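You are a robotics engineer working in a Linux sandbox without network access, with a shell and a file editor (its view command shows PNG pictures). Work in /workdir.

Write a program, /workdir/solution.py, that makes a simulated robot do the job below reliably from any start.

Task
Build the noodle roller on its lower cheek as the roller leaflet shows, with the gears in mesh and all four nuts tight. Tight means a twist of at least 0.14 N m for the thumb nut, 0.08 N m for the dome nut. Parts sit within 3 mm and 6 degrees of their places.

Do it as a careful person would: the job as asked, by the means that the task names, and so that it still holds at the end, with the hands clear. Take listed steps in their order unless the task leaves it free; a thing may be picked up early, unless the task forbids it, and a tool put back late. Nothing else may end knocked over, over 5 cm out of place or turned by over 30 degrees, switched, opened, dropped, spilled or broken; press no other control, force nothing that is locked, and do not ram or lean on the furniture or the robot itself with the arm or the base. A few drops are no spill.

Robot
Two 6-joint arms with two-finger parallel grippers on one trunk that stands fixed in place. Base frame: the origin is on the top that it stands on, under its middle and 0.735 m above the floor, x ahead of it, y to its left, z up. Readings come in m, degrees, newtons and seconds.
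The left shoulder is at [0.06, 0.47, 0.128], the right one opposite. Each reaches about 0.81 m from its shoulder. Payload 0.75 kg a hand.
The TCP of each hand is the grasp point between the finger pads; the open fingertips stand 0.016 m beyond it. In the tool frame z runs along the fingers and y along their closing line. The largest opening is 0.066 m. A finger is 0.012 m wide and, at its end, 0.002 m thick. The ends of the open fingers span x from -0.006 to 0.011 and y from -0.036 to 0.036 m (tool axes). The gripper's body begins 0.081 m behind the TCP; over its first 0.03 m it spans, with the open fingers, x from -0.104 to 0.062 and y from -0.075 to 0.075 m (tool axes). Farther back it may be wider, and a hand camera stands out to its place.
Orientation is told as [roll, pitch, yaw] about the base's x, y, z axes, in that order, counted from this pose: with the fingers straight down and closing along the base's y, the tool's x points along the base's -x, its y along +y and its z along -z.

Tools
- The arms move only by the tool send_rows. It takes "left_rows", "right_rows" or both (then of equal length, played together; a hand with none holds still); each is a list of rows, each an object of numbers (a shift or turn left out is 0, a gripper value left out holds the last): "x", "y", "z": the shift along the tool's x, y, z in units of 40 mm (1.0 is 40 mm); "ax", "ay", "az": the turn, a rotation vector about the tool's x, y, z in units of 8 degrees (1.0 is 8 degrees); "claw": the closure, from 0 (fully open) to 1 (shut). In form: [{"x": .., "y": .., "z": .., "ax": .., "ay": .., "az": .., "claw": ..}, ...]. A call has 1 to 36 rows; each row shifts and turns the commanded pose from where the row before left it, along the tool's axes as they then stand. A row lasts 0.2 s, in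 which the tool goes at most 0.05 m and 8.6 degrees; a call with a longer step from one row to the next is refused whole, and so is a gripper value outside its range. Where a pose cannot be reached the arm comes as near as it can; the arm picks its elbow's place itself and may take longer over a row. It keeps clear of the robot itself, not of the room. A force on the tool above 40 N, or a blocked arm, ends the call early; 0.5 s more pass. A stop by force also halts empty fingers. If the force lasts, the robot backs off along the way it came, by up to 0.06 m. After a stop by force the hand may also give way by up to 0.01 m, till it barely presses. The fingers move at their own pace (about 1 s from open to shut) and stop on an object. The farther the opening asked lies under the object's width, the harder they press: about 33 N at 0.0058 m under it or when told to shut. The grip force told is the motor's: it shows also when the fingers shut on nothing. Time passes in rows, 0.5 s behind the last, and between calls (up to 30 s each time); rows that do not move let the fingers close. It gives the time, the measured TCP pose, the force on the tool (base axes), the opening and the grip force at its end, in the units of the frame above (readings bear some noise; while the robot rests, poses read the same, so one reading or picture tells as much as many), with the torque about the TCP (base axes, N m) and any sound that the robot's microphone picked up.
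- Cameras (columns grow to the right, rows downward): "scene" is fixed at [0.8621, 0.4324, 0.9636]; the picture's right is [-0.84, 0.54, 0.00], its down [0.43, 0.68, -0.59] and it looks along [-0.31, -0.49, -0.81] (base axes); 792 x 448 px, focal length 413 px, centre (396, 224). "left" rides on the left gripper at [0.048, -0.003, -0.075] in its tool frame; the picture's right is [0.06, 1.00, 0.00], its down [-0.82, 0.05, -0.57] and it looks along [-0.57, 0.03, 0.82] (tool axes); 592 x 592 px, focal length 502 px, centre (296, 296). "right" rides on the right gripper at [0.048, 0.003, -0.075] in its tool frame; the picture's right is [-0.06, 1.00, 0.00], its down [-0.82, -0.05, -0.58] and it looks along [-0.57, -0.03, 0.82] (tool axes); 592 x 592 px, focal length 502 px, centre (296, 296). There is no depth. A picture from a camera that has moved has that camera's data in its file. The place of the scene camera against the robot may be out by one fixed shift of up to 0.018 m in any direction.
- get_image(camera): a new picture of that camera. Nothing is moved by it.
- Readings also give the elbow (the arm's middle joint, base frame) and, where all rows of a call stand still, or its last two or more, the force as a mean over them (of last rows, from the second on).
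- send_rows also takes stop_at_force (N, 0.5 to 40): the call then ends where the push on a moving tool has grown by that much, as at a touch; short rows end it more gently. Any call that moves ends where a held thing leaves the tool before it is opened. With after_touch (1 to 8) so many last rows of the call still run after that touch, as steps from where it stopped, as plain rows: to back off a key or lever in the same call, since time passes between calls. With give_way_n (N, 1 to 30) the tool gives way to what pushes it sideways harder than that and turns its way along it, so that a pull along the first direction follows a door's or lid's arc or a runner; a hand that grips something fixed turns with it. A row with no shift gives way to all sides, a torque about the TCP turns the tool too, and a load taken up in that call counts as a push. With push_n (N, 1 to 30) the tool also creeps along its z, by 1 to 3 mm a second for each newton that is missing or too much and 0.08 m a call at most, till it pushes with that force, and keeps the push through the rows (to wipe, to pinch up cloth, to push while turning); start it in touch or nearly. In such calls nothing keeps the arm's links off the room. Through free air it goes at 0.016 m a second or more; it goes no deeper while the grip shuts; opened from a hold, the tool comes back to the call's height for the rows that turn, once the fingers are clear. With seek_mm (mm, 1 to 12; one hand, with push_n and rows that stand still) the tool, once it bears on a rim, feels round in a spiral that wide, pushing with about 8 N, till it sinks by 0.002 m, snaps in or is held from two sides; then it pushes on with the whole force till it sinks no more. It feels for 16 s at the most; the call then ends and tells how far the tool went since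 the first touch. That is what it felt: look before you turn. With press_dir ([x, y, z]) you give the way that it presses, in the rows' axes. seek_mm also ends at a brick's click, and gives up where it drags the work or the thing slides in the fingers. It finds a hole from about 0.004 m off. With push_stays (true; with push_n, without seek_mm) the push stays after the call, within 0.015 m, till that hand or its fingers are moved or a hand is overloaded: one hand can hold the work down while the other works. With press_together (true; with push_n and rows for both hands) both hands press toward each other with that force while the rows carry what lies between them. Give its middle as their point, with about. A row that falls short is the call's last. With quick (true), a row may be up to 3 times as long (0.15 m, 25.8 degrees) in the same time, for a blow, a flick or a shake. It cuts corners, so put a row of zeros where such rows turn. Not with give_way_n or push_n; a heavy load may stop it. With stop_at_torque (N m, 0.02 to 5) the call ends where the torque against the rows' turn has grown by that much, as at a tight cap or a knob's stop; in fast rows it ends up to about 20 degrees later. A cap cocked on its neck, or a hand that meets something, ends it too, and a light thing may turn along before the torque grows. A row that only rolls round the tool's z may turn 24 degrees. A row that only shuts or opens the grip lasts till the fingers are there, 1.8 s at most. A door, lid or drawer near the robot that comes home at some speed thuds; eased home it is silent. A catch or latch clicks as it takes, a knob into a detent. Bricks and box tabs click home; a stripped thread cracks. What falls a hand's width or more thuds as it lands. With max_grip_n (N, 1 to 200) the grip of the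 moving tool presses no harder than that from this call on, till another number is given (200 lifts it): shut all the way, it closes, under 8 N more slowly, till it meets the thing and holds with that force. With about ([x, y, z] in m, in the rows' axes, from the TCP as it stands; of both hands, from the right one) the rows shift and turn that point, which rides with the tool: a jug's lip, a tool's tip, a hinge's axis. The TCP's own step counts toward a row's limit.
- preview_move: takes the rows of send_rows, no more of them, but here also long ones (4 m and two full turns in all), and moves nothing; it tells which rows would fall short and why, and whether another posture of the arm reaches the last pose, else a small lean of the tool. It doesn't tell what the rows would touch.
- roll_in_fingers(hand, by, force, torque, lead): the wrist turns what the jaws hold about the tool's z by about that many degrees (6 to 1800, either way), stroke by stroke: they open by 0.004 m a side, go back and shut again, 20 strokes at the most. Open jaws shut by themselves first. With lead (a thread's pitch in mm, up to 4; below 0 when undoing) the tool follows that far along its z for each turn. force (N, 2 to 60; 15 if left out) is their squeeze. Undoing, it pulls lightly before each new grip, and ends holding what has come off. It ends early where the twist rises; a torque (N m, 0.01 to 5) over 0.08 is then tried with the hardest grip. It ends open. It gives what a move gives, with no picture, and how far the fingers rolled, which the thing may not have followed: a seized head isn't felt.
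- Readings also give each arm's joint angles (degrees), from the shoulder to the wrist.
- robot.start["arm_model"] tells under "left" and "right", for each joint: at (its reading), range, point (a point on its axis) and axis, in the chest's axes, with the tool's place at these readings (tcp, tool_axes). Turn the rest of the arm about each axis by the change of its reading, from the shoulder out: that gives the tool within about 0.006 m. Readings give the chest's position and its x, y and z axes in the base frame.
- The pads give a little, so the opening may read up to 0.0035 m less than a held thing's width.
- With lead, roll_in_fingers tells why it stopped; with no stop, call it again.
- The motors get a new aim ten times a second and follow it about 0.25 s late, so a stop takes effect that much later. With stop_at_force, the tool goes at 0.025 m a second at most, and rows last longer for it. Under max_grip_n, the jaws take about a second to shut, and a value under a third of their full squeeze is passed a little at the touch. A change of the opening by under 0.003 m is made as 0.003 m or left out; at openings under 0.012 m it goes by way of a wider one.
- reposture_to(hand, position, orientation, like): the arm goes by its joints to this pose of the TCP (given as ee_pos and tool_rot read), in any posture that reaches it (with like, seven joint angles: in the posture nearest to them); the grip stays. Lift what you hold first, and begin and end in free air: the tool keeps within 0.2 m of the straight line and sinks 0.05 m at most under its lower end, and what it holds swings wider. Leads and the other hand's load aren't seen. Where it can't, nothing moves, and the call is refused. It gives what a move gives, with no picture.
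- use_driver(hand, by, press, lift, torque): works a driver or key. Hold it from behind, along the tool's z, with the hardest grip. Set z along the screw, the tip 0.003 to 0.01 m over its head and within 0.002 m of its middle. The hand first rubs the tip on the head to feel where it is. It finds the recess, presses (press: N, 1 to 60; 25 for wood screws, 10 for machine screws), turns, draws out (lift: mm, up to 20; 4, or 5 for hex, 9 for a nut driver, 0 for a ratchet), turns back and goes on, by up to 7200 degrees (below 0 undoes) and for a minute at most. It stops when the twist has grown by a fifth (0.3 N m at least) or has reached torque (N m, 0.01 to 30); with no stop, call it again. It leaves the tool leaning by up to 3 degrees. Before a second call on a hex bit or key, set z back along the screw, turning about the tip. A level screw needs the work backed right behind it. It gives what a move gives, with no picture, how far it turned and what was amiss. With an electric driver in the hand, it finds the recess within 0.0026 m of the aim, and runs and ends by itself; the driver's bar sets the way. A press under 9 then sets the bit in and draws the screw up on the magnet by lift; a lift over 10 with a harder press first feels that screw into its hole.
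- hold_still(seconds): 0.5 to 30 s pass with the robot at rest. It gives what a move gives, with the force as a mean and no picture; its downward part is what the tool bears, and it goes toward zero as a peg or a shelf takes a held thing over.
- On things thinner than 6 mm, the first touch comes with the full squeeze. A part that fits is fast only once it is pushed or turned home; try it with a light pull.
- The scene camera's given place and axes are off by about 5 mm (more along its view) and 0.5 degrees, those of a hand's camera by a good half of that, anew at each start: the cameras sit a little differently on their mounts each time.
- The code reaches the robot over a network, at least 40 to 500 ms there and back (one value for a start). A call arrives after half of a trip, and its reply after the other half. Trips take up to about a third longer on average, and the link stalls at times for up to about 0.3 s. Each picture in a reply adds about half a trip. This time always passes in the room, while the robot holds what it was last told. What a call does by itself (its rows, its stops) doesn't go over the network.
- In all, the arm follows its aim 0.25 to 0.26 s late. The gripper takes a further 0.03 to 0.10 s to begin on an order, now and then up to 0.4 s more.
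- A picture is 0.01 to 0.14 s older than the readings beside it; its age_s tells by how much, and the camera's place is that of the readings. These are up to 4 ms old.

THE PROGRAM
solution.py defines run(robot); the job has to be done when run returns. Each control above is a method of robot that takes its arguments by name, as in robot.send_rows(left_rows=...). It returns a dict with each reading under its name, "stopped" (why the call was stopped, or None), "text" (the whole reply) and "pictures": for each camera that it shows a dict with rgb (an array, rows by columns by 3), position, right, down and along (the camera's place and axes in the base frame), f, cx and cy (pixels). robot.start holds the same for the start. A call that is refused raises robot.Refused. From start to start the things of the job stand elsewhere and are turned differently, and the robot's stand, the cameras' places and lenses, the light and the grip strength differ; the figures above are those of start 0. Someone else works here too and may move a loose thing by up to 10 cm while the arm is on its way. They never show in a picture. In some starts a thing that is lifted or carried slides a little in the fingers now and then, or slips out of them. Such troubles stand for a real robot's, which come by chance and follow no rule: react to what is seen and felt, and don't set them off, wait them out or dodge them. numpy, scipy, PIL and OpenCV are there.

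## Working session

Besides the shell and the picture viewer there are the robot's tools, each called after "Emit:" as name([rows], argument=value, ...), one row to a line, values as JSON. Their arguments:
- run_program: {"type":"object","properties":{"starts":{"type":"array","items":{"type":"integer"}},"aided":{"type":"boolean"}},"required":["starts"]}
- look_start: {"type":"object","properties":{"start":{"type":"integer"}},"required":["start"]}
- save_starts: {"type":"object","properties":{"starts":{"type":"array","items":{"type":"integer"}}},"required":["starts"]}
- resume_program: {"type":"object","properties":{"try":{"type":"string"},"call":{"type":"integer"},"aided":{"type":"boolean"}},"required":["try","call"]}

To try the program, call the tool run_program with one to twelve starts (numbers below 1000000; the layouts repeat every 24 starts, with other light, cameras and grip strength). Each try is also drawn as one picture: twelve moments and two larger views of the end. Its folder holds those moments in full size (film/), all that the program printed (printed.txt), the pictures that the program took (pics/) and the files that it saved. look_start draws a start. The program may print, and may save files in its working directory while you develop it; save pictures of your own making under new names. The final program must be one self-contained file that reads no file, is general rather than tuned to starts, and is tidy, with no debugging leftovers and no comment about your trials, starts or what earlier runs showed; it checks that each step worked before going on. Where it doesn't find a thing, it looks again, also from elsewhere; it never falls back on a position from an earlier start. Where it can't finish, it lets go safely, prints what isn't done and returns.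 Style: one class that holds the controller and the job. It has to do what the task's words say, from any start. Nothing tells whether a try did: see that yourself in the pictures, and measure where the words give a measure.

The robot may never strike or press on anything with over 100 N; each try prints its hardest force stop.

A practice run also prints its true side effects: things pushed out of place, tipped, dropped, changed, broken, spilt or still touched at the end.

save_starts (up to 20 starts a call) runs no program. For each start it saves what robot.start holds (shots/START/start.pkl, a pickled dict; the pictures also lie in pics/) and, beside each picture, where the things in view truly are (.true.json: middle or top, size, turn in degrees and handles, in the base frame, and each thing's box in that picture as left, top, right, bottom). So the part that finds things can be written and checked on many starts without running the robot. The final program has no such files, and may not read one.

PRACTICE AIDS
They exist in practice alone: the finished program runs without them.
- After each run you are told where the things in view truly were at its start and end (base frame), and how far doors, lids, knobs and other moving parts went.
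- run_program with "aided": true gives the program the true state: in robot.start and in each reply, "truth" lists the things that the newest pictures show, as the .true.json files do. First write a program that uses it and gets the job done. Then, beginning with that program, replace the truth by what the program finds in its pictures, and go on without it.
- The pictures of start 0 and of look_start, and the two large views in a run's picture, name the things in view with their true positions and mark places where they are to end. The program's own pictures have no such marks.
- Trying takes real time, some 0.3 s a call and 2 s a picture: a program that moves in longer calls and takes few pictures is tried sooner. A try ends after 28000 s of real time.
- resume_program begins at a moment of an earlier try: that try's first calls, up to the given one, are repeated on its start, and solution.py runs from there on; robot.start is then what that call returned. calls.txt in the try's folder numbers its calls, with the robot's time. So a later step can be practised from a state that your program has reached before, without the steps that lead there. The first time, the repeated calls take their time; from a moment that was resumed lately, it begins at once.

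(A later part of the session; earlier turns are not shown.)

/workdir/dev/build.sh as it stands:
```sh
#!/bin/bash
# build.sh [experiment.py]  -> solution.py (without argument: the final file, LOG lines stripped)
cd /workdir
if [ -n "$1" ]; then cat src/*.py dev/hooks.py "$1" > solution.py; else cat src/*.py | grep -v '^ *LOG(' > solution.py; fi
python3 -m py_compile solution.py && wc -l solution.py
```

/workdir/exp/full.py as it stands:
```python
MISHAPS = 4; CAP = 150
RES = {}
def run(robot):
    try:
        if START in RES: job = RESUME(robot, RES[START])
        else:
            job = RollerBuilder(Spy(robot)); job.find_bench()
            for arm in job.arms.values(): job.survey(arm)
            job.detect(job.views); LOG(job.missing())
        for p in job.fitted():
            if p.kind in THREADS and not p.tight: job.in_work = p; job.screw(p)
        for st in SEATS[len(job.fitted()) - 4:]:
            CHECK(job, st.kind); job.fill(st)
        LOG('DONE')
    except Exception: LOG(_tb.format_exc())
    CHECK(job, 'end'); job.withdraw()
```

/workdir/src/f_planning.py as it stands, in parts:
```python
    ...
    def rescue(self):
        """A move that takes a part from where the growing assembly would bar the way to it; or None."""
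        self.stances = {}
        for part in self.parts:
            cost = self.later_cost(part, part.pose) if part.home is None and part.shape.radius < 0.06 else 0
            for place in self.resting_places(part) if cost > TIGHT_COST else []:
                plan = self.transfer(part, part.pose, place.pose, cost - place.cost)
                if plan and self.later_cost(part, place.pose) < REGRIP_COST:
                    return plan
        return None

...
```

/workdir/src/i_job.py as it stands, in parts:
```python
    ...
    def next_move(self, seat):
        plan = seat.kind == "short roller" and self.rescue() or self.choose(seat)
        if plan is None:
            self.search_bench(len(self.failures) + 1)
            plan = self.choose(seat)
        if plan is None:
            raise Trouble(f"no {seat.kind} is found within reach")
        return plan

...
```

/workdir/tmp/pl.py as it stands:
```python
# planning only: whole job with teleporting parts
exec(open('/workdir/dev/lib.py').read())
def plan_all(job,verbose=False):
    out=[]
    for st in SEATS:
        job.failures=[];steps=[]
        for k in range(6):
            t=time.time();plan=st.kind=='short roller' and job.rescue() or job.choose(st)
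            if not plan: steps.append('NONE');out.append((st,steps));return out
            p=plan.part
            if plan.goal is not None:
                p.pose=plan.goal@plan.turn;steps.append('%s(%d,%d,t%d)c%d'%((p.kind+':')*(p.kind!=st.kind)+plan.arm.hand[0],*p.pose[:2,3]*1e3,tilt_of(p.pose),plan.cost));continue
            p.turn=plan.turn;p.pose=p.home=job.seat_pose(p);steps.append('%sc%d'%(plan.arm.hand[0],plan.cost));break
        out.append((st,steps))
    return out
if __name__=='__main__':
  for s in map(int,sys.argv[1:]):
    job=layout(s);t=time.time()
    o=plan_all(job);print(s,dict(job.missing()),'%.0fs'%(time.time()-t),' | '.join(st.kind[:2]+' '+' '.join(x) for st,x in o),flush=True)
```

```bash
cd /workdir && sed -i 's/seat.kind == "short roller" and self.rescue()/seat.kind == "upper cheek" and self.rescue()/' src/i_job.py && sed -i 's/ if part.home is None and part.shape.radius < 0.06 else 0/ if part.home is None and part.kind != "upper cheek" else 0/' src/f_planning.py && sed -i "s/st.kind=='short roller'/st.kind=='upper cheek'/" tmp/pl.py
(OMP_NUM_THREADS=1 timeout 560 python3 tmp/pl.py 1 8 > tmp/o1.txt 2>&1 & OMP_NUM_THREADS=1 timeout 560 python3 tmp/pl.py 12 3 > tmp/o2.txt 2>&1; wait); cut -c1-700 tmp/o1.txt tmp/o2.txt; cat dev/hooks.py
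```

```text
1 {} 79s bu rc7 | bu rc36 | sh rc5 | lo rc8 | sl rc9 | sl rc13 | sl rc4 | up lc13 | bu rc3 | bu r(6,-284,t90)c25 rc3 | th lc6 | th lc4 | th l(-30,297,t90)c28 lc7 | ge lc5 | ge rc17 | cr lc17 | do rc4
8 {} 40s bu rc3 | bu rc17 | sh rc5 | lo rc7 | sl rc8 | sl rc9 | sl rc4 | up gear:r(0,-279,t0)c10 lc11 | bu rc3 | bu rc6 | th lc3 | th lc1 | th lc6 | ge rc3 | ge rc5 | cr l(-29,280,t10)c21 lc6 | do lc3
12 {} 69s bu lc5 | bu r(-30,-129,t0)c24 lc14 | sh rc5 | lo rc7 | sl rc7 | sl rc11 | sl rc3 | up lc12 | bu rc3 | bu rc4 | th lc5 | th lc2 | th lc7 | ge lc5 | ge rc5 | cr lc6 | do l(-15,248,t90)c24 lc3
3 {} 80s bu rc3 | bu rc11 | sh rc4 | lo rc6 | sl rc4 | sl rc5 | sl rc3 | up lc12 | bu rc1 | bu rc5 | th rc3 | th lc2 | th lc6 | ge rc4 | ge lc4 | cr l(-39,280,t89)c53 l(-12,270,t10)c27 lc8 | do lc8


# ======== DEV HOOKS ========
import pickle as _pk, time as _time, traceback as _tb, os as _os
np.set_printoptions(linewidth=220, suppress=True, precision=2)
cv2.setNumThreads(1)
_LOG = open('log.txt', 'w', buffering=1)
CAP = 1e9; _T0 = _time.time()
class Spy:
    def __init__(s, robot, n=0):
        s.r, s.start, s.Refused, s.n, s.f, s.clock, s.truth = robot, robot.start, robot.Refused, n, open('calls.pk', 'wb'), 0, robot.start.get('truth')
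        global SPY; SPY = s
        _pk.dump(('start', {}, {a: b for a, b in robot.start.items() if a != 'pictures'}), s.f)
    def __getattr__(s, name):
        def call(**k):
            if _time.time() - _T0 > CAP * 60 and not s.__dict__.get('capped'): s.capped = 1; raise TimeoutError('cap')
            o = getattr(s.r, name)(**k); o['wall'] = _time.time() - _T0; s.n += 1; s.clock = o.get('clock', s.clock)
            if 'truth' in o and name == 'get_image': s.truth = o['truth']
            _pk.dump((name, k, {a: b for a, b in o.items() if a != 'pictures'}), s.f); s.f.flush()
            odd = [l for l in o['text'].split('\n') if not l.startswith(('stops so far', 'hardest press', 'clock', 'left_', 'right_', 'chest', 'left joints', 'right joints'))]
            if name != 'get_image' and (odd or o['stopped']): LOG('  !!', name, odd or o['stopped'])
            return o
        return call
def LOG(*a): print(f'[{SPY.n} {SPY.clock:.0f}s]', *a, file=_LOG)
def _keep(view, name, **more):
    cv2.imwrite(name + '.jpg', view.rgb[..., ::-1], [cv2.IMWRITE_JPEG_QUALITY, 97, cv2.IMWRITE_JPEG_SAMPLING_FACTOR, cv2.IMWRITE_JPEG_SAMPLING_FACTOR_444])
    view.name = _os.path.abspath(name)
    _pk.dump({**{k: v for k, v in vars(view).items() if k not in ('rgb', 'free')}, 'free': cv2.imencode('.png', view.free)[1], 'truth': SPY.truth, **more}, open(name + '.pk', 'wb'))
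_snapshot = RollerBuilder.snapshot
def _snap(self, arm):
    view = _snapshot(self, arm)
    _os.makedirs('v', exist_ok=True)
    light = Record(**{**vars(view), 'arm': Record(**{**vars(arm), 'held': None, 'sightings': None})})
    _keep(light, f'v/{SPY.n:04d}', parts=[{k: v for k, v in vars(p).items() if k not in ('shape', 'holder', 'seat', 'mate', 'site')} | {'held': bool(p.holder)} for p in self.parts], fixtures=self.fixtures[len(FIXTURES):], base=self.base)
    view.name = light.name
    return view
RollerBuilder.snapshot = _snap

def CHECK(job, name):
    r = job.robot; job.robot = None; job.stances = {}; V = job.views, job.scene
    if name != 'surveyed': job.views, job.scene = [], None
    job.reply = {a: b for a, b in job.reply.items() if a != 'pictures'}
    class P(_pk.Pickler):
        def persistent_id(s, o):
            for k, sh in SHAPES.items():
                if o is sh: return ('shape', k)
            if isinstance(o, Record) and hasattr(o, 'blindness'): return ('site', *next((k, i) for k, l in GRIP_SITES.items() for i, s in enumerate(l) if s is o))
            if isinstance(o, np.ndarray) and o.dtype == np.uint8 and o.size > 1e5:
                return ('img', cv2.imencode('.jpg' if o.ndim == 3 else '.png', o, [cv2.IMWRITE_JPEG_QUALITY, 97, cv2.IMWRITE_JPEG_SAMPLING_FACTOR, cv2.IMWRITE_JPEG_SAMPLING_FACTOR_444] if o.ndim == 3 else [])[1].tobytes())
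    with open(f'state_{SPY.n}.pk', 'wb') as f: P(f).dump(vars(job))
    job.robot = r; job.views, job.scene = V; LOG('CHECK', name)
def RESUME(robot, path):
    class U(_pk.Unpickler):
        def persistent_load(s, i): return SHAPES[i[1]] if i[0] == 'shape' else GRIP_SITES[i[1]][i[2]] if i[0] == 'site' else cv2.imdecode(np.frombuffer(i[1], np.uint8), -1)
    job = RollerBuilder.__new__(RollerBuilder); vars(job).update(U(open('/workdir/runs/' + path + '.pk', 'rb')).load())
    job.robot = Spy(robot, int(path.rsplit('_', 1)[1])); old = [a.told for a in job.arms.values()]
    if 'left_ee_pos' in robot.start: job.read(robot.start)
    LOG('resumed', np.array([a.told for a in job.arms.values()]) - old)
    return job
_log0 = LOG
def LOG(*a, quiet=None):
    if a: _log0(*a)
def DIFF(pivot, a, b): return untwist(inverse(pivot) @ a @ inverse(b) @ pivot) * np.repeat([57.3, 1e3], 3)
START = int(_os.getcwd().rsplit('start', 1)[1]) if 'start' in _os.getcwd() else -1
```

```bash
cd /workdir && sed -i 's/^MISHAPS = 4; CAP = 150/CAP = 200/' exp/full.py && (L=TROUBLE OMP_NUM_THREADS=1 python3 tmp/smoke.py 8 > tmp/o1.txt 2>&1 & L=TROUBLE OMP_NUM_THREADS=1 python3 tmp/smoke.py 1 > tmp/o2.txt 2>&1; wait); cut -c1-300 tmp/o1.txt tmp/o2.txt | head -20; dev/build.sh exp/full.py
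rm -rf runs/*/pics; df -h /workdir | tail -1; du -sh runs
```

```text
8 [True, True] calls 562 sim 1354s cpu 101s
1 [True, True] calls 661 sim 1604s cpu 139s
2407 solution.py
/dev/vda        252G  3.7G   78G   5% /
2.1G	runs
```

Emit:
run_program(starts=[43,44,45,46,47,48,50,52,54,56,58,61])

```text
start 43: the program ran to its end; ended at 1977 s after 1026 calls; force stops 0; side effects: none; picture: runs/024_start43/film.png
truly, at the start (base frame, m): bush middle [0.412, -0.323, 0.02], turned 162.0 degrees; bush middle [0.629, -0.38, 0.02], turned -43.0 degrees; bush middle [0.697, -0.235, 0.008], turned -91.0 degrees; upper cheek middle [0.476, 0.227, 0.031], turned 88.0 degrees; bush middle [0.561, -0.342, 0.02], turned 17.0 degrees; spacer sleeve middle [0.368, -0.226, 0.062], turned 88.0 degrees; short roller middle [0.46, -0.328, 0.081], turned 88.0 degrees; spacer sleeve middle [0.364, -0.346, 0.062], turned 88.0 degrees; gear middle [0.554, 0.006, 0.017], turned -41.0 degrees; long roller middle [0.462, -0.248, 0.094], turned 88.0 degrees; gear middle [0.66, 0.059, 0.017], turned -81.0 degrees; spacer sleeve middle [0.366, -0.286, 0.062], turned 88.0 degrees; crank middle [0.686, 0.313, 0.015], turned -72.0 degrees; thumb nut middle [0.611, -0.02, 0.02], turned -47.0 degrees; thumb nut middle [0.61, 0.147, 0.02], turned 35.0 degrees; thumb nut middle [0.398, 0.086, 0.02], turned 10.0 degrees
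truly, at the end (base frame, m): bush middle [0.407, -0.052, 0.13], turned -167.0 degrees; bush middle [0.407, -0.052, 0.021], turned -13.0 degrees; bush middle [0.407, -0.022, 0.13], turned 176.0 degrees; upper cheek middle [0.438, -0.038, 0.126], turned 89.0 degrees; bush middle [0.408, -0.022, 0.021], turned 50.0 degrees; spacer sleeve middle [0.465, -0.039, 0.071], turned 70.0 degrees; short roller middle [0.407, -0.053, 0.082], turned 104.0 degrees; spacer sleeve middle [0.406, -0.101, 0.071], turned 116.0 degrees; gear middle [0.407, -0.053, 0.144], turned -74.0 degrees; long roller middle [0.408, -0.022, 0.095], turned 85.0 degrees; gear middle [0.408, -0.022, 0.144], turned -92.0 degrees; spacer sleeve middle [0.408, 0.027, 0.071], turned 159.0 degrees; crank middle [0.381, -0.021, 0.172], turned 177.0 degrees; thumb nut middle [0.405, -0.101, 0.138], turned -139.0 degrees; thumb nut middle [0.465, -0.039, 0.138], turned -111.0 degrees; thumb nut middle [0.409, 0.027, 0.138], turned -119.0 degrees

start 44: the program ran to its end; ended at 1763 s after 891 calls; force stops 0; side effects: none; picture: runs/024_start44/film.png
truly, at the start (base frame, m): bush middle [0.571, 0.028, 0.02], turned 20.0 degrees; bush middle [0.521, -0.121, 0.02], turned 164.0 degrees; bush middle [0.554, -0.184, 0.02], turned -168.0 degrees; upper cheek middle [0.514, 0.309, 0.031], turned 88.0 degrees; bush middle [0.686, 0.167, 0.02], turned 48.0 degrees; spacer sleeve middle [0.406, -0.143, 0.062], turned 88.0 degrees; short roller middle [0.498, -0.245, 0.081], turned 88.0 degrees; spacer sleeve middle [0.402, -0.263, 0.062], turned 88.0 degrees; gear middle [0.682, 0.051, 0.017], turned -167.0 degrees; long roller middle [0.5, -0.165, 0.094], turned 88.0 degrees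; gear middle [0.385, 0.078, 0.017], turned -50.0 degrees; spacer sleeve middle [0.404, -0.203, 0.062], turned 88.0 degrees; crank middle [0.7, 0.343, 0.031], turned -86.0 degrees; thumb nut middle [0.557, 0.17, 0.02], turned 158.0 degrees; thumb nut middle [0.41, 0.342, 0.02], turned -66.0 degrees; thumb nut middle [0.414, 0.185, 0.02], turned 63.0 degrees
truly, at the end (base frame, m): bush middle [0.447, 0.061, 0.13], turned -165.0 degrees; upper cheek middle [0.478, 0.046, 0.126], turned 89.0 degrees; spacer sleeve middle [0.449, 0.11, 0.071], turned 76.0 degrees; short roller middle [0.447, 0.031, 0.082], turned 107.0 degrees; spacer sleeve middle [0.505, 0.045, 0.071], turned 88.0 degrees; gear middle [0.447, 0.061, 0.144], turned 171.0 degrees; long roller middle [0.447, 0.06, 0.095], turned 82.0 degrees; gear middle [0.447, 0.031, 0.144], turned -69.0 degrees; spacer sleeve middle [0.445, -0.018, 0.071], turned 76.0 degrees; crank middle [0.42, 0.062, 0.171], turned 176.0 degrees; thumb nut middle [0.505, 0.044, 0.138], turned 20.0 degrees; thumb nut middle [0.445, -0.018, 0.138], turned -169.0 degrees; thumb nut middle [0.449, 0.11, 0.138], turned -81.0 degrees; dome nut middle [0.447, 0.06, 0.173], turned 46.0 degrees

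start 45: the program ran to its end; ended at 1526 s after 789 calls; force stops 0; side effects: none; picture: runs/024_start45/film.png
truly, at the start (base frame, m): bush middle [0.527, -0.196, 0.02], turned -90.0 degrees; bush middle [0.358, -0.372, 0.02], turned -72.0 degrees; bush middle [0.637, 0.065, 0.02], turned -92.0 degrees; upper cheek middle [0.52, 0.242, 0.031], turned 86.0 degrees; bush middle [0.503, -0.382, 0.02], turned 38.0 degrees; spacer sleeve middle [0.391, -0.205, 0.062], turned 86.0 degrees; short roller middle [0.478, -0.311, 0.081], turned 86.0 degrees; spacer sleeve middle [0.382, -0.324, 0.062], turned 86.0 degrees; gear middle [0.631, 0.166, 0.017], turned 94.0 degrees; long roller middle [0.484, -0.232, 0.094], turned 86.0 degrees; gear middle [0.642, -0.097, 0.017], turned -160.0 degrees; spacer sleeve middle [0.386, -0.265, 0.062], turned 86.0 degrees; crank middle [0.576, -0.022, 0.031], turned 45.0 degrees; thumb nut middle [0.53, 0.368, 0.011], turned -159.0 degrees; thumb nut middle [0.392, 0.101, 0.02], turned 31.0 degrees; thumb nut middle [0.438, 0.331, 0.02], turned 81.0 degrees
truly, at the end (base frame, m): bush middle [0.44, -0.033, 0.13], turned -66.0 degrees; bush middle [0.44, -0.033, 0.021], turned -58.0 degrees; bush middle [0.442, -0.004, 0.13], turned -109.0 degrees; upper cheek middle [0.471, -0.021, 0.126], turned 85.0 degrees; bush middle [0.442, -0.004, 0.021], turned -10.0 degrees; spacer sleeve middle [0.499, -0.023, 0.071], turned 57.0 degrees; short roller middle [0.44, -0.033, 0.082], turned 103.0 degrees; spacer sleeve middle [0.436, -0.082, 0.071], turned 116.0 degrees; gear middle [0.631, 0.167, 0.017], turned 94.0 degrees; long roller middle [0.443, -0.004, 0.095], turned 89.0 degrees; gear middle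 [0.58, -0.107, 0.017], turned -163.0 degrees; spacer sleeve middle [0.445, 0.045, 0.071], turned 147.0 degrees; crank middle [0.576, -0.022, 0.031], turned 45.0 degrees; thumb nut middle [0.436, -0.082, 0.138], turned -71.0 degrees; thumb nut middle [0.446, 0.045, 0.138], turned -114.0 degrees; thumb nut middle [0.499, -0.023, 0.138], turned -33.0 degrees

start 46: the program ran to its end; ended at 1395 s after 807 calls; force stops 0; side effects: none; picture: runs/024_start46/film.png
truly, at the start (base frame, m): bush middle [0.48, -0.304, 0.02], turned -112.0 degrees; bush middle [0.583, 0.069, 0.02], turned -118.0 degrees; bush middle [0.578, -0.196, 0.02], turned 153.0 degrees; upper cheek middle [0.484, 0.307, 0.031], turned 87.0 degrees; bush middle [0.371, -0.084, 0.02], turned 168.0 degrees; spacer sleeve middle [0.365, -0.143, 0.062], turned 87.0 degrees; short roller middle [0.455, -0.247, 0.081], turned 87.0 degrees; spacer sleeve middle [0.359, -0.262, 0.062], turned 87.0 degrees; gear middle [0.668, 0.045, 0.013], turned -21.0 degrees; long roller middle [0.459, -0.167, 0.094], turned 87.0 degrees; gear middle [0.539, -0.042, 0.017], turned 96.0 degrees; spacer sleeve middle [0.362, -0.203, 0.062], turned 87.0 degrees; crank middle [0.612, 0.244, 0.031], turned -60.0 degrees; thumb nut middle [0.442, 0.192, 0.02], turned 81.0 degrees; thumb nut middle [0.644, 0.425, 0.011], turned 26.0 degrees; thumb nut middle [0.34, 0.425, 0.013], turned 84.0 degrees
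truly, at the end (base frame, m): bush middle [0.48, -0.304, 0.02], turned -112.0 degrees; bush middle [0.583, 0.069, 0.02], turned -118.0 degrees; bush middle [0.41, 0.059, 0.021], turned -178.0 degrees; upper cheek middle [0.491, 0.243, 0.032], turned 106.0 degrees; spacer sleeve middle [0.411, 0.108, 0.072], turned 62.0 degrees; short roller middle [0.408, 0.029, 0.082], turned 110.0 degrees; spacer sleeve middle [0.467, 0.041, 0.072], turned 82.0 degrees; gear middle [0.668, 0.045, 0.013], turned -21.0 degrees; long roller middle [0.41, 0.059, 0.095], turned 177.0 degrees; gear middle [0.539, -0.042, 0.017], turned 96.0 degrees; spacer sleeve middle [0.406, -0.019, 0.072], turned 97.0 degrees; crank middle [0.612, 0.244, 0.031], turned -60.0 degrees; thumb nut middle [0.442, 0.192, 0.02], turned 82.0 degrees; thumb nut middle [0.644, 0.425, 0.011], turned 28.0 degrees; thumb nut middle [0.34, 0.425, 0.013], turned 82.0 degrees; dome nut middle [0.47, -0.125, 0.021], turned -142.0 degrees

start 47: the program ran to its end; ended at 2062 s after 1125 calls; force stops 0; side effects: none; picture: runs/024_start47/film.png
truly, at the start (base frame, m): bush middle [0.525, -0.269, 0.02], turned 6.0 degrees; bush middle [0.505, -0.151, 0.02], turned -138.0 degrees; bush middle [0.678, -0.192, 0.008], turned -95.0 degrees; upper cheek middle [0.528, 0.248, 0.031], turned 83.0 degrees; bush middle [0.587, 0.032, 0.02], turned 7.0 degrees; spacer sleeve middle [0.378, -0.192, 0.062], turned 83.0 degrees; short roller middle [0.46, -0.303, 0.081], turned 83.0 degrees; spacer sleeve middle [0.363, -0.312, 0.062], turned 83.0 degrees; gear middle [0.721, 0.163, 0.012], turned -42.0 degrees; long roller middle [0.47, -0.224, 0.094], turned 83.0 degrees; gear middle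 [0.683, -0.079, 0.015], turned -51.0 degrees; spacer sleeve middle [0.371, -0.252, 0.062], turned 83.0 degrees; crank middle [0.688, 0.059, 0.024], turned 127.0 degrees; thumb nut middle [0.576, -0.031, 0.02], turned -71.0 degrees; thumb nut middle [0.658, 0.271, 0.02], turned 103.0 degrees; thumb nut middle [0.459, 0.383, 0.012], turned 106.0 degrees
truly, at the end (base frame, m): bush middle [0.435, -0.024, 0.13], turned 34.0 degrees; bush middle [0.438, 0.006, 0.021], turned -56.0 degrees; bush middle [0.435, -0.023, 0.021], turned -142.0 degrees; upper cheek middle [0.467, -0.013, 0.126], turned 83.0 degrees; bush middle [0.437, 0.006, 0.13], turned -19.0 degrees; spacer sleeve middle [0.493, -0.016, 0.071], turned 55.0 degrees; short roller middle [0.435, -0.024, 0.082], turned 99.0 degrees; spacer sleeve middle [0.428, -0.072, 0.071], turned 104.0 degrees; gear middle [0.435, -0.024, 0.144], turned -76.0 degrees; long roller middle [0.437, 0.006, 0.095], turned 76.0 degrees; gear middle [0.437, 0.006, 0.144], turned -12.0 degrees; spacer sleeve middle [0.444, 0.055, 0.071], turned 104.0 degrees; crank middle [0.41, 0.01, 0.171], turned 170.0 degrees; thumb nut middle [0.429, -0.072, 0.138], turned -176.0 degrees; thumb nut middle [0.494, -0.016, 0.138], turned -72.0 degrees; thumb nut middle [0.444, 0.055, 0.138], turned -112.0 degrees

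start 48: the program ran to its end; ended at 3182 s after 1564 calls; force stops 0; side effects: none; picture: runs/024_start48/film.png
truly, at the start (base frame, m): bush middle [0.582, -0.193, 0.02], turned 154.0 degrees; bush middle [0.643, -0.155, 0.02], turned -138.0 degrees; bush middle [0.727, -0.382, 0.012], turned 131.0 degrees; upper cheek middle [0.545, 0.202, 0.031], turned 88.0 degrees; bush middle [0.639, 0.008, 0.02], turned -106.0 degrees; spacer sleeve middle [0.437, -0.25, 0.062], turned 88.0 degrees; short roller middle [0.529, -0.353, 0.081], turned 88.0 degrees; spacer sleeve middle [0.434, -0.37, 0.062], turned 88.0 degrees; gear middle [0.73, 0.175, 0.017], turned 102.0 degrees; long roller middle [0.532, -0.273, 0.094], turned 88.0 degrees; gear middle [0.609, 0.293, 0.017], turned -169.0 degrees; spacer sleeve middle [0.436, -0.31, 0.062], turned 88.0 degrees; crank middle [0.509, 0.338, 0.009], turned -170.0 degrees; thumb nut middle [0.475, 0.061, 0.02], turned -30.0 degrees; thumb nut middle [0.394, 0.186, 0.012], turned 18.0 degrees; thumb nut middle [0.415, 0.306, 0.02], turned 55.0 degrees
truly, at the end (base frame, m): bush middle [0.475, -0.077, 0.13], turned -127.0 degrees; upper cheek middle [0.507, -0.063, 0.126], turned 89.0 degrees; short roller middle [0.475, -0.077, 0.082], turned 114.0 degrees; spacer sleeve middle [0.477, 0.001, 0.071], turned 155.0 degrees; gear middle [0.477, -0.048, 0.144], turned 67.0 degrees; long roller middle [0.477, -0.048, 0.095], turned 67.0 degrees; gear middle [0.475, -0.077, 0.144], turned -152.0 degrees; spacer sleeve middle [0.533, -0.064, 0.071], turned 68.0 degrees; crank middle [0.452, -0.037, 0.172], turned 157.0 degrees; thumb nut middle [0.477, 0.001, 0.138], turned 40.0 degrees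; thumb nut middle [0.534, -0.064, 0.138], turned 7.0 degrees; thumb nut middle [0.474, -0.126, 0.138], turned 161.0 degrees; dome nut middle [0.477, -0.048, 0.173], turned -4.0 degrees

start 50: the program ran to its end; ended at 2835 s after 1557 calls; force stops 0; side effects: none; picture: runs/024_start50/film.png
truly, at the start (base frame, m): bush middle [0.524, -0.142, 0.02], turned 125.0 degrees; bush middle [0.525, -0.422, 0.013], turned -178.0 degrees; bush middle [0.655, 0.046, 0.02], turned 76.0 degrees; upper cheek middle [0.54, 0.236, 0.031], turned 92.0 degrees; bush middle [0.736, -0.293, 0.02], turned 22.0 degrees; spacer sleeve middle [0.461, -0.222, 0.062], turned 92.0 degrees; short roller middle [0.559, -0.319, 0.081], turned 92.0 degrees; spacer sleeve middle [0.465, -0.342, 0.062], turned 92.0 degrees; gear middle [0.622, -0.152, 0.017], turned -80.0 degrees; long roller middle [0.556, -0.239, 0.094], turned 92.0 degrees; gear middle [0.462, 0.213, 0.017], turned -168.0 degrees; spacer sleeve middle [0.463, -0.282, 0.062], turned 92.0 degrees; crank middle [0.716, 0.159, 0.031], turned -132.0 degrees; thumb nut middle [0.465, 0.114, 0.02], turned -3.0 degrees; thumb nut middle [0.525, 0.398, 0.008], turned -87.0 degrees; thumb nut middle [0.477, 0.36, 0.014], turned 174.0 degrees
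truly, at the end (base frame, m): bush middle [0.488, -0.046, 0.13], turned 130.0 degrees; bush middle [0.487, -0.017, 0.13], turned 73.0 degrees; bush middle [0.488, -0.016, 0.021], turned 55.0 degrees; upper cheek middle [0.519, -0.03, 0.126], turned 92.0 degrees; bush middle [0.488, -0.045, 0.021], turned 22.0 degrees; spacer sleeve middle [0.49, -0.094, 0.071], turned 104.0 degrees; short roller middle [0.488, -0.046, 0.082], turned 105.0 degrees; spacer sleeve middle [0.487, 0.033, 0.071], turned 170.0 degrees; gear middle [0.488, -0.046, 0.144], turned -70.0 degrees; long roller middle [0.487, -0.017, 0.095], turned 87.0 degrees; gear middle [0.487, -0.016, 0.144], turned -92.0 degrees; spacer sleeve middle [0.546, -0.029, 0.071], turned 73.0 degrees; crank middle [0.46, -0.016, 0.171], turned 179.0 degrees; thumb nut middle [0.487, 0.033, 0.138], turned -125.0 degrees; thumb nut middle [0.49, -0.095, 0.138], turned -25.0 degrees; thumb nut middle [0.546, -0.03, 0.138], turned -62.0 degrees

start 52: the program ran to its end; ended at 2196 s after 1046 calls; force stops 0; side effects: none; picture: runs/024_start52/film.png
truly, at the start (base frame, m): bush middle [0.325, -0.375, 0.008], turned 8.0 degrees; bush middle [0.349, -0.098, 0.02], turned 83.0 degrees; bush middle [0.629, -0.19, 0.02], turned 21.0 degrees; upper cheek middle [0.49, 0.302, 0.031], turned 86.0 degrees; bush middle [0.399, -0.257, 0.02], turned 85.0 degrees; spacer sleeve middle [0.366, -0.146, 0.062], turned 86.0 degrees; short roller middle [0.455, -0.252, 0.081], turned 86.0 degrees; spacer sleeve middle [0.359, -0.266, 0.062], turned 86.0 degrees; gear middle [0.625, 0.035, 0.017], turned 93.0 degrees; long roller middle [0.46, -0.172, 0.094], turned 86.0 degrees; gear middle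 [0.686, 0.352, 0.015], turned -105.0 degrees; spacer sleeve middle [0.363, -0.206, 0.062], turned 86.0 degrees; crank middle [0.652, 0.254, 0.031], turned 171.0 degrees; thumb nut middle [0.338, 0.295, 0.01], turned -51.0 degrees; thumb nut middle [0.55, 0.081, 0.02], turned 173.0 degrees; thumb nut middle [0.355, 0.372, 0.02], turned -167.0 degrees
truly, at the end (base frame, m): upper cheek middle [0.444, 0.039, 0.126], turned 86.0 degrees; bush middle [0.412, 0.026, 0.13], turned 142.0 degrees; spacer sleeve middle [0.471, 0.037, 0.071], turned 86.0 degrees; short roller middle [0.412, 0.026, 0.082], turned 106.0 degrees; spacer sleeve middle [0.409, -0.023, 0.071], turned 104.0 degrees; gear middle [0.412, 0.025, 0.144], turned 19.0 degrees; long roller middle [0.414, 0.055, 0.095], turned 80.0 degrees; gear middle [0.414, 0.056, 0.144], turned 171.0 degrees; spacer sleeve middle [0.418, 0.105, 0.071], turned 77.0 degrees; crank middle [0.387, 0.058, 0.171], turned 175.0 degrees; thumb nut middle [0.409, -0.023, 0.138], turned -95.0 degrees; thumb nut middle [0.472, 0.036, 0.138], turned 21.0 degrees; thumb nut middle [0.418, 0.104, 0.138], turned 41.0 degrees; dome nut middle [0.414, 0.055, 0.173], turned 54.0 degrees

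start 54: the program ran to its end; ended at 2209 s after 1137 calls; force stops 0; side effects: none; picture: runs/024_start54/film.png
truly, at the start (base frame, m): bush middle [0.634, -0.219, 0.02], turned 134.0 degrees; bush middle [0.548, -0.207, 0.02], turned 83.0 degrees; bush middle [0.679, -0.291, 0.02], turned -41.0 degrees; upper cheek middle [0.447, 0.24, 0.031], turned 95.0 degrees; bush middle [0.317, -0.294, 0.008], turned 22.0 degrees; spacer sleeve middle [0.39, -0.221, 0.062], turned 95.0 degrees; short roller middle [0.493, -0.313, 0.081], turned 95.0 degrees; spacer sleeve middle [0.4, -0.341, 0.062], turned 95.0 degrees; gear middle [0.6, -0.028, 0.017], turned -165.0 degrees; long roller middle [0.486, -0.233, 0.094], turned 95.0 degrees; gear middle [0.642, 0.133, 0.017], turned 71.0 degrees; spacer sleeve middle [0.395, -0.281, 0.062], turned 95.0 degrees; crank middle [0.485, 0.106, 0.031], turned 19.0 degrees; thumb nut middle [0.405, 0.111, 0.02], turned -175.0 degrees; thumb nut middle [0.356, -0.039, 0.02], turned -159.0 degrees; thumb nut middle [0.344, 0.322, 0.02], turned -168.0 degrees
truly, at the end (base frame, m): bush middle [0.407, -0.014, 0.021], turned 159.0 degrees; bush middle [0.41, -0.044, 0.13], turned 105.0 degrees; bush middle [0.41, -0.044, 0.021], turned -34.0 degrees; upper cheek middle [0.439, -0.026, 0.126], turned 96.0 degrees; bush middle [0.406, -0.014, 0.13], turned -166.0 degrees; spacer sleeve middle [0.414, -0.093, 0.071], turned 107.0 degrees; short roller middle [0.41, -0.044, 0.082], turned 110.0 degrees; spacer sleeve middle [0.402, 0.035, 0.071], turned 166.0 degrees; gear middle [0.406, -0.014, 0.144], turned -174.0 degrees; long roller middle [0.406, -0.014, 0.095], turned 92.0 degrees; gear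 middle [0.41, -0.044, 0.144], turned 25.0 degrees; spacer sleeve middle [0.466, -0.023, 0.071], turned 98.0 degrees; crank middle [0.379, -0.017, 0.171], turned -174.0 degrees; thumb nut middle [0.466, -0.024, 0.138], turned 84.0 degrees; thumb nut middle [0.415, -0.093, 0.138], turned 41.0 degrees; thumb nut middle [0.402, 0.034, 0.138], turned 34.0 degrees

start 56: the program ran to its end; ended at 2562 s after 1525 calls; force stops 0; side effects: none; picture: runs/024_start56/film.png
truly, at the start (base frame, m): bush middle [0.546, -0.363, 0.02], turned -171.0 degrees; bush middle [0.69, -0.099, 0.02], turned 158.0 degrees; bush middle [0.551, -0.233, 0.02], turned -13.0 degrees; upper cheek middle [0.507, 0.28, 0.031], turned 90.0 degrees; bush middle [0.391, -0.127, 0.02], turned 118.0 degrees; spacer sleeve middle [0.409, -0.175, 0.062], turned 90.0 degrees; short roller middle [0.503, -0.275, 0.081], turned 90.0 degrees; spacer sleeve middle [0.408, -0.295, 0.062], turned 90.0 degrees; gear middle [0.606, -0.074, 0.017], turned 97.0 degrees; long roller middle [0.504, -0.195, 0.094], turned 90.0 degrees; gear middle [0.65, -0.005, 0.017], turned 71.0 degrees; spacer sleeve middle [0.408, -0.235, 0.062], turned 90.0 degrees; crank middle [0.585, 0.134, 0.031], turned 14.0 degrees; thumb nut middle [0.67, 0.145, 0.02], turned 142.0 degrees; thumb nut middle [0.487, 0.166, 0.02], turned -52.0 degrees; thumb nut middle [0.399, 0.195, 0.02], turned -72.0 degrees
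truly, at the end (base frame, m): bush middle [0.444, 0.06, 0.033], turned 43.0 degrees; bush middle [0.445, 0.03, 0.13], turned -151.0 degrees; upper cheek middle [0.476, 0.014, 0.126], turned 88.0 degrees; spacer sleeve middle [0.443, -0.049, 0.071], turned 75.0 degrees; short roller middle [0.445, 0.001, 0.082], turned 102.0 degrees; spacer sleeve middle [0.446, 0.079, 0.071], turned 161.0 degrees; gear middle [0.445, 0.029, 0.143], turned 89.0 degrees; long roller middle [0.445, 0.03, 0.092], turned 90.0 degrees; gear middle [0.445, 0.0, 0.144], turned -76.0 degrees; spacer sleeve middle [0.503, 0.014, 0.071], turned 55.0 degrees; crank middle [0.417, 0.029, 0.17], turned 180.0 degrees; thumb nut middle [0.444, -0.049, 0.138], turned -6.0 degrees; thumb nut middle [0.503, 0.014, 0.138], turned -164.0 degrees; thumb nut middle [0.446, 0.079, 0.138], turned 156.0 degrees; dome nut middle [0.432, 0.053, 0.142], turned -170.0 degrees

start 58: the program ran to its end; ended at 2485 s after 1346 calls; force stops 0; side effects: none; picture: runs/024_start58/film.png
truly, at the start (base frame, m): bush middle [0.431, -0.196, 0.02], turned 70.0 degrees; bush middle [0.318, -0.437, 0.02], turned 149.0 degrees; bush middle [0.475, -0.458, 0.02], turned -146.0 degrees; upper cheek middle [0.464, 0.184, 0.031], turned 88.0 degrees; bush middle [0.523, -0.361, 0.02], turned -124.0 degrees; spacer sleeve middle [0.353, -0.268, 0.062], turned 88.0 degrees; short roller middle [0.445, -0.371, 0.081], turned 88.0 degrees; spacer sleeve middle [0.35, -0.388, 0.062], turned 88.0 degrees; gear middle [0.661, 0.266, 0.014], turned -79.0 degrees; long roller middle [0.448, -0.291, 0.094], turned 88.0 degrees; gear middle [0.578, 0.304, 0.013], turned 145.0 degrees; spacer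 sleeve middle [0.352, -0.328, 0.062], turned 88.0 degrees; crank middle [0.651, 0.212, 0.024], turned 176.0 degrees; thumb nut middle [0.358, -0.201, 0.02], turned -85.0 degrees; thumb nut middle [0.334, -0.071, 0.02], turned -163.0 degrees; thumb nut middle [0.576, 0.05, 0.02], turned 126.0 degrees
truly, at the end (base frame, m): bush middle [0.395, -0.064, 0.021], turned 34.0 degrees; bush middle [0.394, -0.064, 0.13], turned 116.0 degrees; upper cheek middle [0.426, -0.079, 0.126], turned 89.0 degrees; spacer sleeve middle [0.452, -0.08, 0.071], turned 97.0 degrees; short roller middle [0.395, -0.093, 0.082], turned 99.0 degrees; spacer sleeve middle [0.394, -0.143, 0.071], turned -180.0 degrees; gear middle [0.394, -0.064, 0.144], turned -98.0 degrees; long roller middle [0.394, -0.064, 0.095], turned 84.0 degrees; gear middle [0.395, -0.094, 0.144], turned 3.0 degrees; spacer sleeve middle [0.395, -0.016, 0.071], turned 137.0 degrees; crank middle [0.367, -0.063, 0.171], turned 178.0 degrees; thumb nut middle [0.452, -0.08, 0.138], turned 70.0 degrees; thumb nut middle [0.396, -0.015, 0.138], turned 83.0 degrees; thumb nut middle [0.393, -0.143, 0.138], turned -20.0 degrees; dome nut middle [0.394, -0.064, 0.174], turned -23.0 degrees

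start 61: the program ran to its end; ended at 1988 s after 905 calls; force stops 0; side effects: none; picture: runs/024_start61/film.png
truly, at the start (base frame, m): bush middle [0.569, -0.207, 0.02], turned -103.0 degrees; bush middle [0.577, -0.024, 0.02], turned -68.0 degrees; bush middle [0.497, -0.2, 0.02], turned -102.0 degrees; upper cheek middle [0.465, 0.219, 0.031], turned 87.0 degrees; bush middle [0.393, -0.255, 0.02], turned -48.0 degrees; spacer sleeve middle [0.348, -0.231, 0.062], turned 87.0 degrees; short roller middle [0.438, -0.336, 0.081], turned 87.0 degrees; spacer sleeve middle [0.343, -0.351, 0.062], turned 87.0 degrees; gear middle [0.364, 0.081, 0.017], turned 107.0 degrees; long roller middle [0.442, -0.256, 0.094], turned 87.0 degrees; gear middle [0.514, -0.129, 0.017], turned 172.0 degrees; spacer sleeve middle [0.345, -0.291, 0.062], turned 87.0 degrees; crank middle [0.624, 0.126, 0.031], turned -153.0 degrees; thumb nut middle [0.563, -0.075, 0.02], turned -113.0 degrees; thumb nut middle [0.382, 0.193, 0.02], turned -176.0 degrees; thumb nut middle [0.364, 0.351, 0.014], turned -178.0 degrees
truly, at the end (base frame, m): bush middle [0.393, -0.029, 0.021], turned -83.0 degrees; bush middle [0.392, -0.058, 0.021], turned -82.0 degrees; upper cheek middle [0.423, -0.046, 0.126], turned 86.0 degrees; bush middle [0.391, -0.058, 0.13], turned -30.0 degrees; spacer sleeve middle [0.45, -0.048, 0.071], turned 67.0 degrees; short roller middle [0.392, -0.058, 0.082], turned 99.0 degrees; spacer sleeve middle [0.387, -0.107, 0.071], turned 115.0 degrees; gear middle [0.393, -0.029, 0.144], turned 174.0 degrees; long roller middle [0.393, -0.029, 0.095], turned 81.0 degrees; gear middle [0.392, -0.058, 0.144], turned -166.0 degrees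; crank middle [0.366, -0.027, 0.172], turned 176.0 degrees; thumb nut middle [0.45, -0.048, 0.138], turned 114.0 degrees; thumb nut middle [0.397, 0.02, 0.138], turned 45.0 degrees; thumb nut middle [0.388, -0.108, 0.138], turned 119.0 degrees; dome nut middle [0.393, -0.029, 0.173], turned 111.0 degrees
```

```bash
cd /workdir; cp -r src src_024; rm -rf runs/*/pics; grep -E 'TROUBLE|DONE|Error|ASSEMBLY|crank off' runs/024_*/log.txt | sed 's/runs.024_start//; s/.log.txt//' | cut -c1-150 | head -120
```

```text
43:[393 671s] TROUBLE the bush is not where it was
43:[1007 1939s] crank off 5.4
43:[1024 1965s] crank off 1.7
43:[1024 1965s] DONE
44:[207 364s] ASSEMBLY 0.00 [ 0.3  -0.25  0.06 -1.13  0.97  0.03]
44:[857 1703s] crank off 3.6
44:[875 1733s] crank off 3.1
44:[889 1751s] crank off 1.7
44:[889 1751s] DONE
45:[418 710s] TROUBLE the left arm cannot go there
45:[767 1467s] TROUBLE the gear is not where it was
46:[198 362s] TROUBLE the long roller has shifted too far in the fingers
46:[364 660s] TROUBLE the left arm reported: stopped in row 6 (left hand): the held thing left the tool; the commanded pose is now the measured one
46:[461 811s] TROUBLE no upper cheek is found within reach
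46:[547 950s] TROUBLE no upper cheek is found within reach
46:[633 1090s] TROUBLE no upper cheek is found within reach
46:[719 1231s] TROUBLE no upper cheek is found within reach
46:[806 1369s] TROUBLE no upper cheek is found within reach
47:[710 1328s] TROUBLE the fingers missed the gear
47:[864 1562s] TROUBLE the dome nut does not enter
47:[1123 2051s] crank off 2.7
47:[1123 2051s] DONE
48:[994 2024s] TROUBLE the left arm reported: stopped in row 27 (left hand): the arm was blocked (forearm on something outside); the commanded pose is
48:[1023 2088s] TROUBLE the fingers missed the crank
48:[1043 2142s] TROUBLE the left arm reported: stopped in row 24 (left hand): the arm was blocked (forearm on something outside); the commanded pose i
48:    if _time.time() - _T0 > CAP * 60 and not s.__dict__.get('capped'): s.capped = 1; raise TimeoutError('cap')
48:TimeoutError: cap
50:[1310 2392s] TROUBLE the dome nut does not come tight
50:[1555 2823s] crank off 2.1
50:[1555 2823s] DONE
52:[144 285s] TROUBLE the right hand has come down on something
52:[821 1726s] TROUBLE the gear is not where it was
52:[1026 2145s] crank off 4.7
52:[1044 2184s] crank off 1.5
52:[1044 2184s] DONE
54:[925 1781s] TROUBLE the dome nut is not seen in the fingers
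54:[926 1783s] TROUBLE the left arm reported: stopped in row 1 (left hand): the held thing left the tool; the commanded pose is now the measured one
54:[1117 2168s] crank off 6.4
54:[1135 2197s] crank off -0.2
54:[1135 2197s] DONE
56:[905 1654s] TROUBLE the gear is not where it was
56:[1065 1914s] TROUBLE the fingers missed the dome nut
56:[1180 2080s] TROUBLE no dome nut is found within reach
56:[1266 2201s] TROUBLE no dome nut is found within reach
56:[1352 2318s] TROUBLE no dome nut is found within reach
56:[1438 2428s] TROUBLE no dome nut is found within reach
56:[1524 2546s] TROUBLE no dome nut is found within reach
58:[385 598s] TROUBLE the thumb nut is not where it was
58:[806 1406s] TROUBLE the gear does not go home
58:[923 1635s] TROUBLE the crank does not go home
58:[1039 1870s] TROUBLE the right arm finds no free way
58:[1104 2036s] TROUBLE the crank does not go home
58:[1308 2414s] crank off 20.0
58:[1326 2442s] crank off 5.8
58:[1344 2474s] crank off 1.2
58:[1344 2474s] DONE
61:[565 1216s] TROUBLE the thumb nut is not where it was
61:[826 1835s] ASSEMBLY 0.82 [ 0.42 -1.42 -2.44 -0.2  -2.52  0.7 ]
61:[903 1975s] crank off -0.5
61:[903 1975s] DONE
```

```bash
cd /workdir; tail -32 runs/024_start45/log.txt | cut -c1-220; cat runs/024_start45/printed.txt | tail -5
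```

```text
[767 1467s] TROUBLE the gear is not where it was
[778 1496s] confirm gear [ -5.56  30.01 -13.36  27.49  -3.61  -9.15] 0.29
[778 1496s] Traceback (most recent call last):
  File "solution.py", line 2404, in run
    CHECK(job, st.kind); job.fill(st)
                         ~~~~~~~~^^^^
  File "solution.py", line 2278, in fill
    self.recover()
    ~~~~~~~~~~~~^^
  File "solution.py", line 2260, in recover
    self.refind(part)
    ~~~~~~~~~~~^^^^^^
  File "solution.py", line 1551, in refind
    self.detect(views)
    ~~~~~~~~~~~^^^^^^^
  File "solution.py", line 1505, in detect
    peaks = tint_peaks(views, self.solids())
  File "solution.py", line 882, in tint_peaks
    sight[sight] = in_sight(view, points[sight], large)
                   ~~~~~~~~^^^^^^^^^^^^^^^^^^^^^^^^^^^^
  File "solution.py", line 531, in in_sight
    seen = sample(view.free, project(view, points), cv2.INTER_NEAREST) > 0
           ~~~~~~^^^^^^^^^^^^^^^^^^^^^^^^^^^^^^^^^^^^^^^^^^^^^^^^^^^^^
  File "solution.py", line 527, in sample
    return cv2.remap(image, table, None, method).reshape(pixels.shape[:-1] + image.shape[2:])
           ~~~~~~~~~^^^^^^^^^^^^^^^^^^^^^^^^^^^^
cv2.error: OpenCV(4.12.0) /io/opencv/modules/imgproc/src/imgwarp.cpp:1713: error: (-215:Assertion failed) dst.cols < SHRT_MAX && dst.rows < SHRT_MAX && src.cols < SHRT_MAX && src.rows < SHRT_MAX in function 'remap'


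[778 1496s] CHECK end
[788 1520s] confirm gear [ -9.95  44.09  -9.65  -5.41 -10.93  -6.03] 0.37
[788 1520s] detect gear 0.85 [146. -80.  21.]
```

```bash
cd /workdir && grep -v ' low\| roll\|twist\|stroke' runs/024_start56/log.txt | sed -n '14,75p' | cut -c1-200
```

```text
[92 142s] CHECK bush
[97 173s] pick bush right L-39 c3  [ 0.02 -0.15  0.02] 0.89
[103 179s] grip bush [-0.39  0.01  0.   -0.38 -0.15 -0.11] 0.87 0.0238
[107 185s] grip bush [-0.18 -0.03  0.    0.27  0.01 -0.14] 0.85 0.0238
[107 185s] see [-0.09 -0.01  0.    0.02 -0.01 -0.01] 0.86 A [ 0.1  -0.06  0.06 -0.09  0.34 -0.37] O [-0.23  0.03 -0.65] M [-0.03  0.08]
[118 200s] see [-0.06 -0.09 -0.    0.16  0.   -0.13] 0.75 A [ 0.17 -0.04 -0.06 -0.25  0.5  -0.51] O [-0.42  0.04 -0.7 ] M [-0.05  0.01]
[118 200s] seated bush [ 0.17  0.32 -0.2 ] yaw 0.0
[118 200s] CHECK bush
[122 222s] pick bush right L-17 c17  [0.29 0.15 0.03] 0.79
[130 230s] grip bush [ 0.19 -1.12 -0.   -0.28  0.04  0.59] 0.86 0.0239
[135 242s] grip bush [ 0.23 -0.19 -0.    0.02 -0.03 -0.02] 0.87 0.0239
[135 242s] see [ 0.04 -0.05 -0.    0.22 -0.   -0.27] 0.91 A [-0.07 -0.07  0.02 -0.36  0.97 -0.53] O [-0.29  0.19 -0.56] M [ 0.18 -0.31]
[145 256s] see [-0.46 -0.13 -0.    0.33 -0.   -0.5 ] 0.85 A [-0.08 -0.07 -0.05 -0.17  1.19 -0.37] O [-0.19  0.42 -0.49] M [ 0.15 -0.26]
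[145 256s] seated bush [ 0.33  0.27 -0.07] yaw 0.0
[161 281s] see [ 0.09 -0.26  0.03  0.03  0.07 -0.3 ] 0.80 A [-0.1  -0.09 -0.05 -0.42  0.62 -0.17] O [-0.76  0.15 -0.11] M [-0.04  0.14]
[173 301s] see [-0.03 -0.25 -0.94 -0.07  0.04 -0.39] 0.81 A [-0.1  -0.05  0.25  0.63  0.05 -0.39] O [-0.39  0.09 -0.35] M [0.2  0.08]
[176 304s] see [-0.06 -0.36  0.68 -0.07  0.02 -0.24] 0.81 A [-0.08 -0.06  0.22  0.5   0.13 -0.23] O [-0.56  0.19 -0.14] M [0.21 0.08]
[187 319s] see [ 0.07 -0.47 -2.17  0.   -0.01 -0.  ] 0.81 A [-0.14 -0.06  0.17  0.56 -0.31 -0.36] O [-0.69 -0.06  0.13] M [-0.04  0.03]
[202 343s] see [-0.06 -0.22  0.98 -0.08 -0.06 -0.53] 0.77 A [-0.08 -0.07  0.33  0.52  0.53 -0.29] O [-0.65  0.7  -0.09] M [ 0.01 -0.01]
[213 356s] see [-0.05  0.01 -0.05 -0.04  0.   -0.21] 0.85 A [-0.07 -0.31  0.27  0.46  0.6  -0.22] O [-0.55  0.79  0.27] M [ 0.01 -0.  ]
[213 356s] CHECK sleeve
[218 372s] pick sleeve right L45 c8  [-0.01 -0.52  0.02] 0.78
[224 378s] grip sleeve [-0.05  0.05  0.    0.02 -0.07  0.44] 0.71 0.0146
[228 384s] grip sleeve [ 0.   -0.01 -0.    0.01 -0.01 -0.3 ] 0.64 0.0146
[228 384s] see [ 0.   -0.01 -0.    0.03 -0.01  0.09] 0.65 A [-0.24  0.08  0.33  0.88  0.07 -0.1 ] O [-0.12  0.32  0.36] M [0.01 0.02]
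[244 408s] see [-0.03 -0.05 -0.   -0.02 -0.   -0.14] 0.80 A [ 0.09 -0.07  0.1   0.36  0.05 -0.48] O [-0.7   0.01 -0.08] M [0.01 0.03]
[244 408s] seated sleeve [-0.59 -0.25  0.42] yaw 0.5
[244 408s] CHECK sleeve
[249 423s] pick sleeve right L54 c12  [-0.   -0.36  0.01] 0.79
[256 430s] grip sleeve [-0.    0.56 -0.    0.47 -0.08 -0.27] 0.80 0.0146
[261 439s] grip sleeve [ 0.04 -0.36 -0.   -0.55 -0.05 -0.42] 0.69 0.0146
[261 439s] see [-0.02  0.15 -0.    0.43  0.03  0.24] 0.72 A [ 0.06 -0.3  -0.03  0.38  0.22 -0.34] O [-0.41  0.77  0.05] M [ 0.27 -0.02]
[278 466s] see [ 0.02 -0.16 -0.    0.22 -0.02  0.46] 0.79 A [ 0.02 -0.14 -0.83 -0.08  0.86 -0.31] O [-0.48  0.63  0.36] M [0.03 0.03]
[278 466s] seated sleeve [ 0.42 -0.28  0.34] yaw 0.5
[278 466s] CHECK sleeve
[284 486s] pick sleeve right L45 c4  [ 0.09 -0.41  0.02] 0.74
[292 494s] grip sleeve [ 0.5   0.23 -0.    0.74 -0.11  0.13] 0.74 0.0146
[296 498s] grip sleeve [-0.24 -0.43  0.   -1.53  0.15 -5.32] 0.68 0.0146
[296 498s] see [ 0.05  0.11 -0.    0.5  -0.34  1.6 ] 0.74 A [-0.06 -0.16 -0.77 -0.07  0.64 -0.63] O [-0.78 -0.09  0.07] M [0.48 0.27]
[299 501s] grip sleeve [-0.02 -0.04  0.   -0.31  0.25 -0.9 ] 0.69 0.0146
[299 501s] see [-0.02 -0.02  0.    0.21 -0.24  0.58] 0.75 A [-0.06 -0.12 -0.77  0.08  0.63 -0.45] O [-0.65 -0.17  0.23] M [0.42 0.27]
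[311 519s] see [-0.15 -0.74 -0.    0.25  0.02  0.71] 0.81 A [ 0.03 -0.28 -0.61 -0.48  1.05 -0.6 ] O [-1.33  0.31  0.12] M [0.07 0.02]
[311 519s] seated sleeve [-0.41 -0.3   0.44] yaw 0.1
[311 519s] CHECK upper cheek
[316 535s] pick gear right L-54 c10 stage [-0.2   0.29  0.1 ] 0.89
[325 548s] grip gear [-0.31 -0.31 -0.18  0.19 -0.05  0.46] 0.90 0.0321
[328 558s] grip gear [-0.11 -0.   -0.17 -0.19 -0.02 -0.01] 0.86 0.0321
[343 582s] confirm gear [ 1.23 -0.8  -0.18  0.13 -0.05 -0.09] 0.84
[348 595s] pick upper cheek left L-24 c11  [0.09 0.19 0.02] 0.84
[355 603s] grip upper cheek [ 0.12 -0.02 -0.07  0.33  0.04  0.12] 0.80 0.0477
[359 608s] grip upper cheek [-0.    0.04  0.   -0.09  0.    0.08] 0.83 0.0477
[359 608s] see [ 0.04 -0.01 -0.02  0.08  0.   -0.11] 0.86 A [-0.   -0.12 -0.75  0.51  0.94 -0.31] O [-0.02 -0.63 -0.08] M [-0.1   0.11]
[366 618s] grip upper cheek [-0.04  0.14 -0.05 -0.39  0.1   0.28] 0.77 0.0477
[366 618s] see [ 0.06 -0.1   0.04  0.4  -0.11 -0.29] 0.86 A [-0.07 -0.15 -0.93  0.23  0.45 -0.17] O [-0.22 -0.89 -0.11] M [-0.06  0.37]
[376 630s] see [ 0.07 -0.11  0.03  0.32 -0.06 -0.33] 0.92 A [-0.11 -0.18 -0.88  0.11  0.54 -0.04] O [-0.15 -0.6  -0.16] M [0.04 0.3 ]
[376 630s] seated upper cheek [ 0.27  0.07 -0.42] yaw -0.2
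[376 630s] CHECK bush
[382 640s] pick bush right L-27 c3  [ 0.4  -0.16  0.03] 0.83
[387 645s] grip bush [ 0.15 -0.49 -0.   -0.12 -0.05  0.86] 0.89 0.0239
[391 650s] grip bush [ 0.05 -0.13 -0.    0.23  0.   -0.21] 0.84 0.0239
[391 650s] see [-0.    0.03  0.    0.16  0.   -0.15] 0.86 A [ 0.06 -0.17 -0.81  0.24  1.46 -0.13] O [-0.39  0.6  -0.21] M [ 0.32 -0.12]
[401 664s] see [-0.08 -0.28  0.    0.3  -0.   -0.29] 0.73 A [ 0.04 -0.28 -0.71  0.94  1.14 -0.11] O [ 0.34  0.28 -0.21] M [0.12 0.  ]
```

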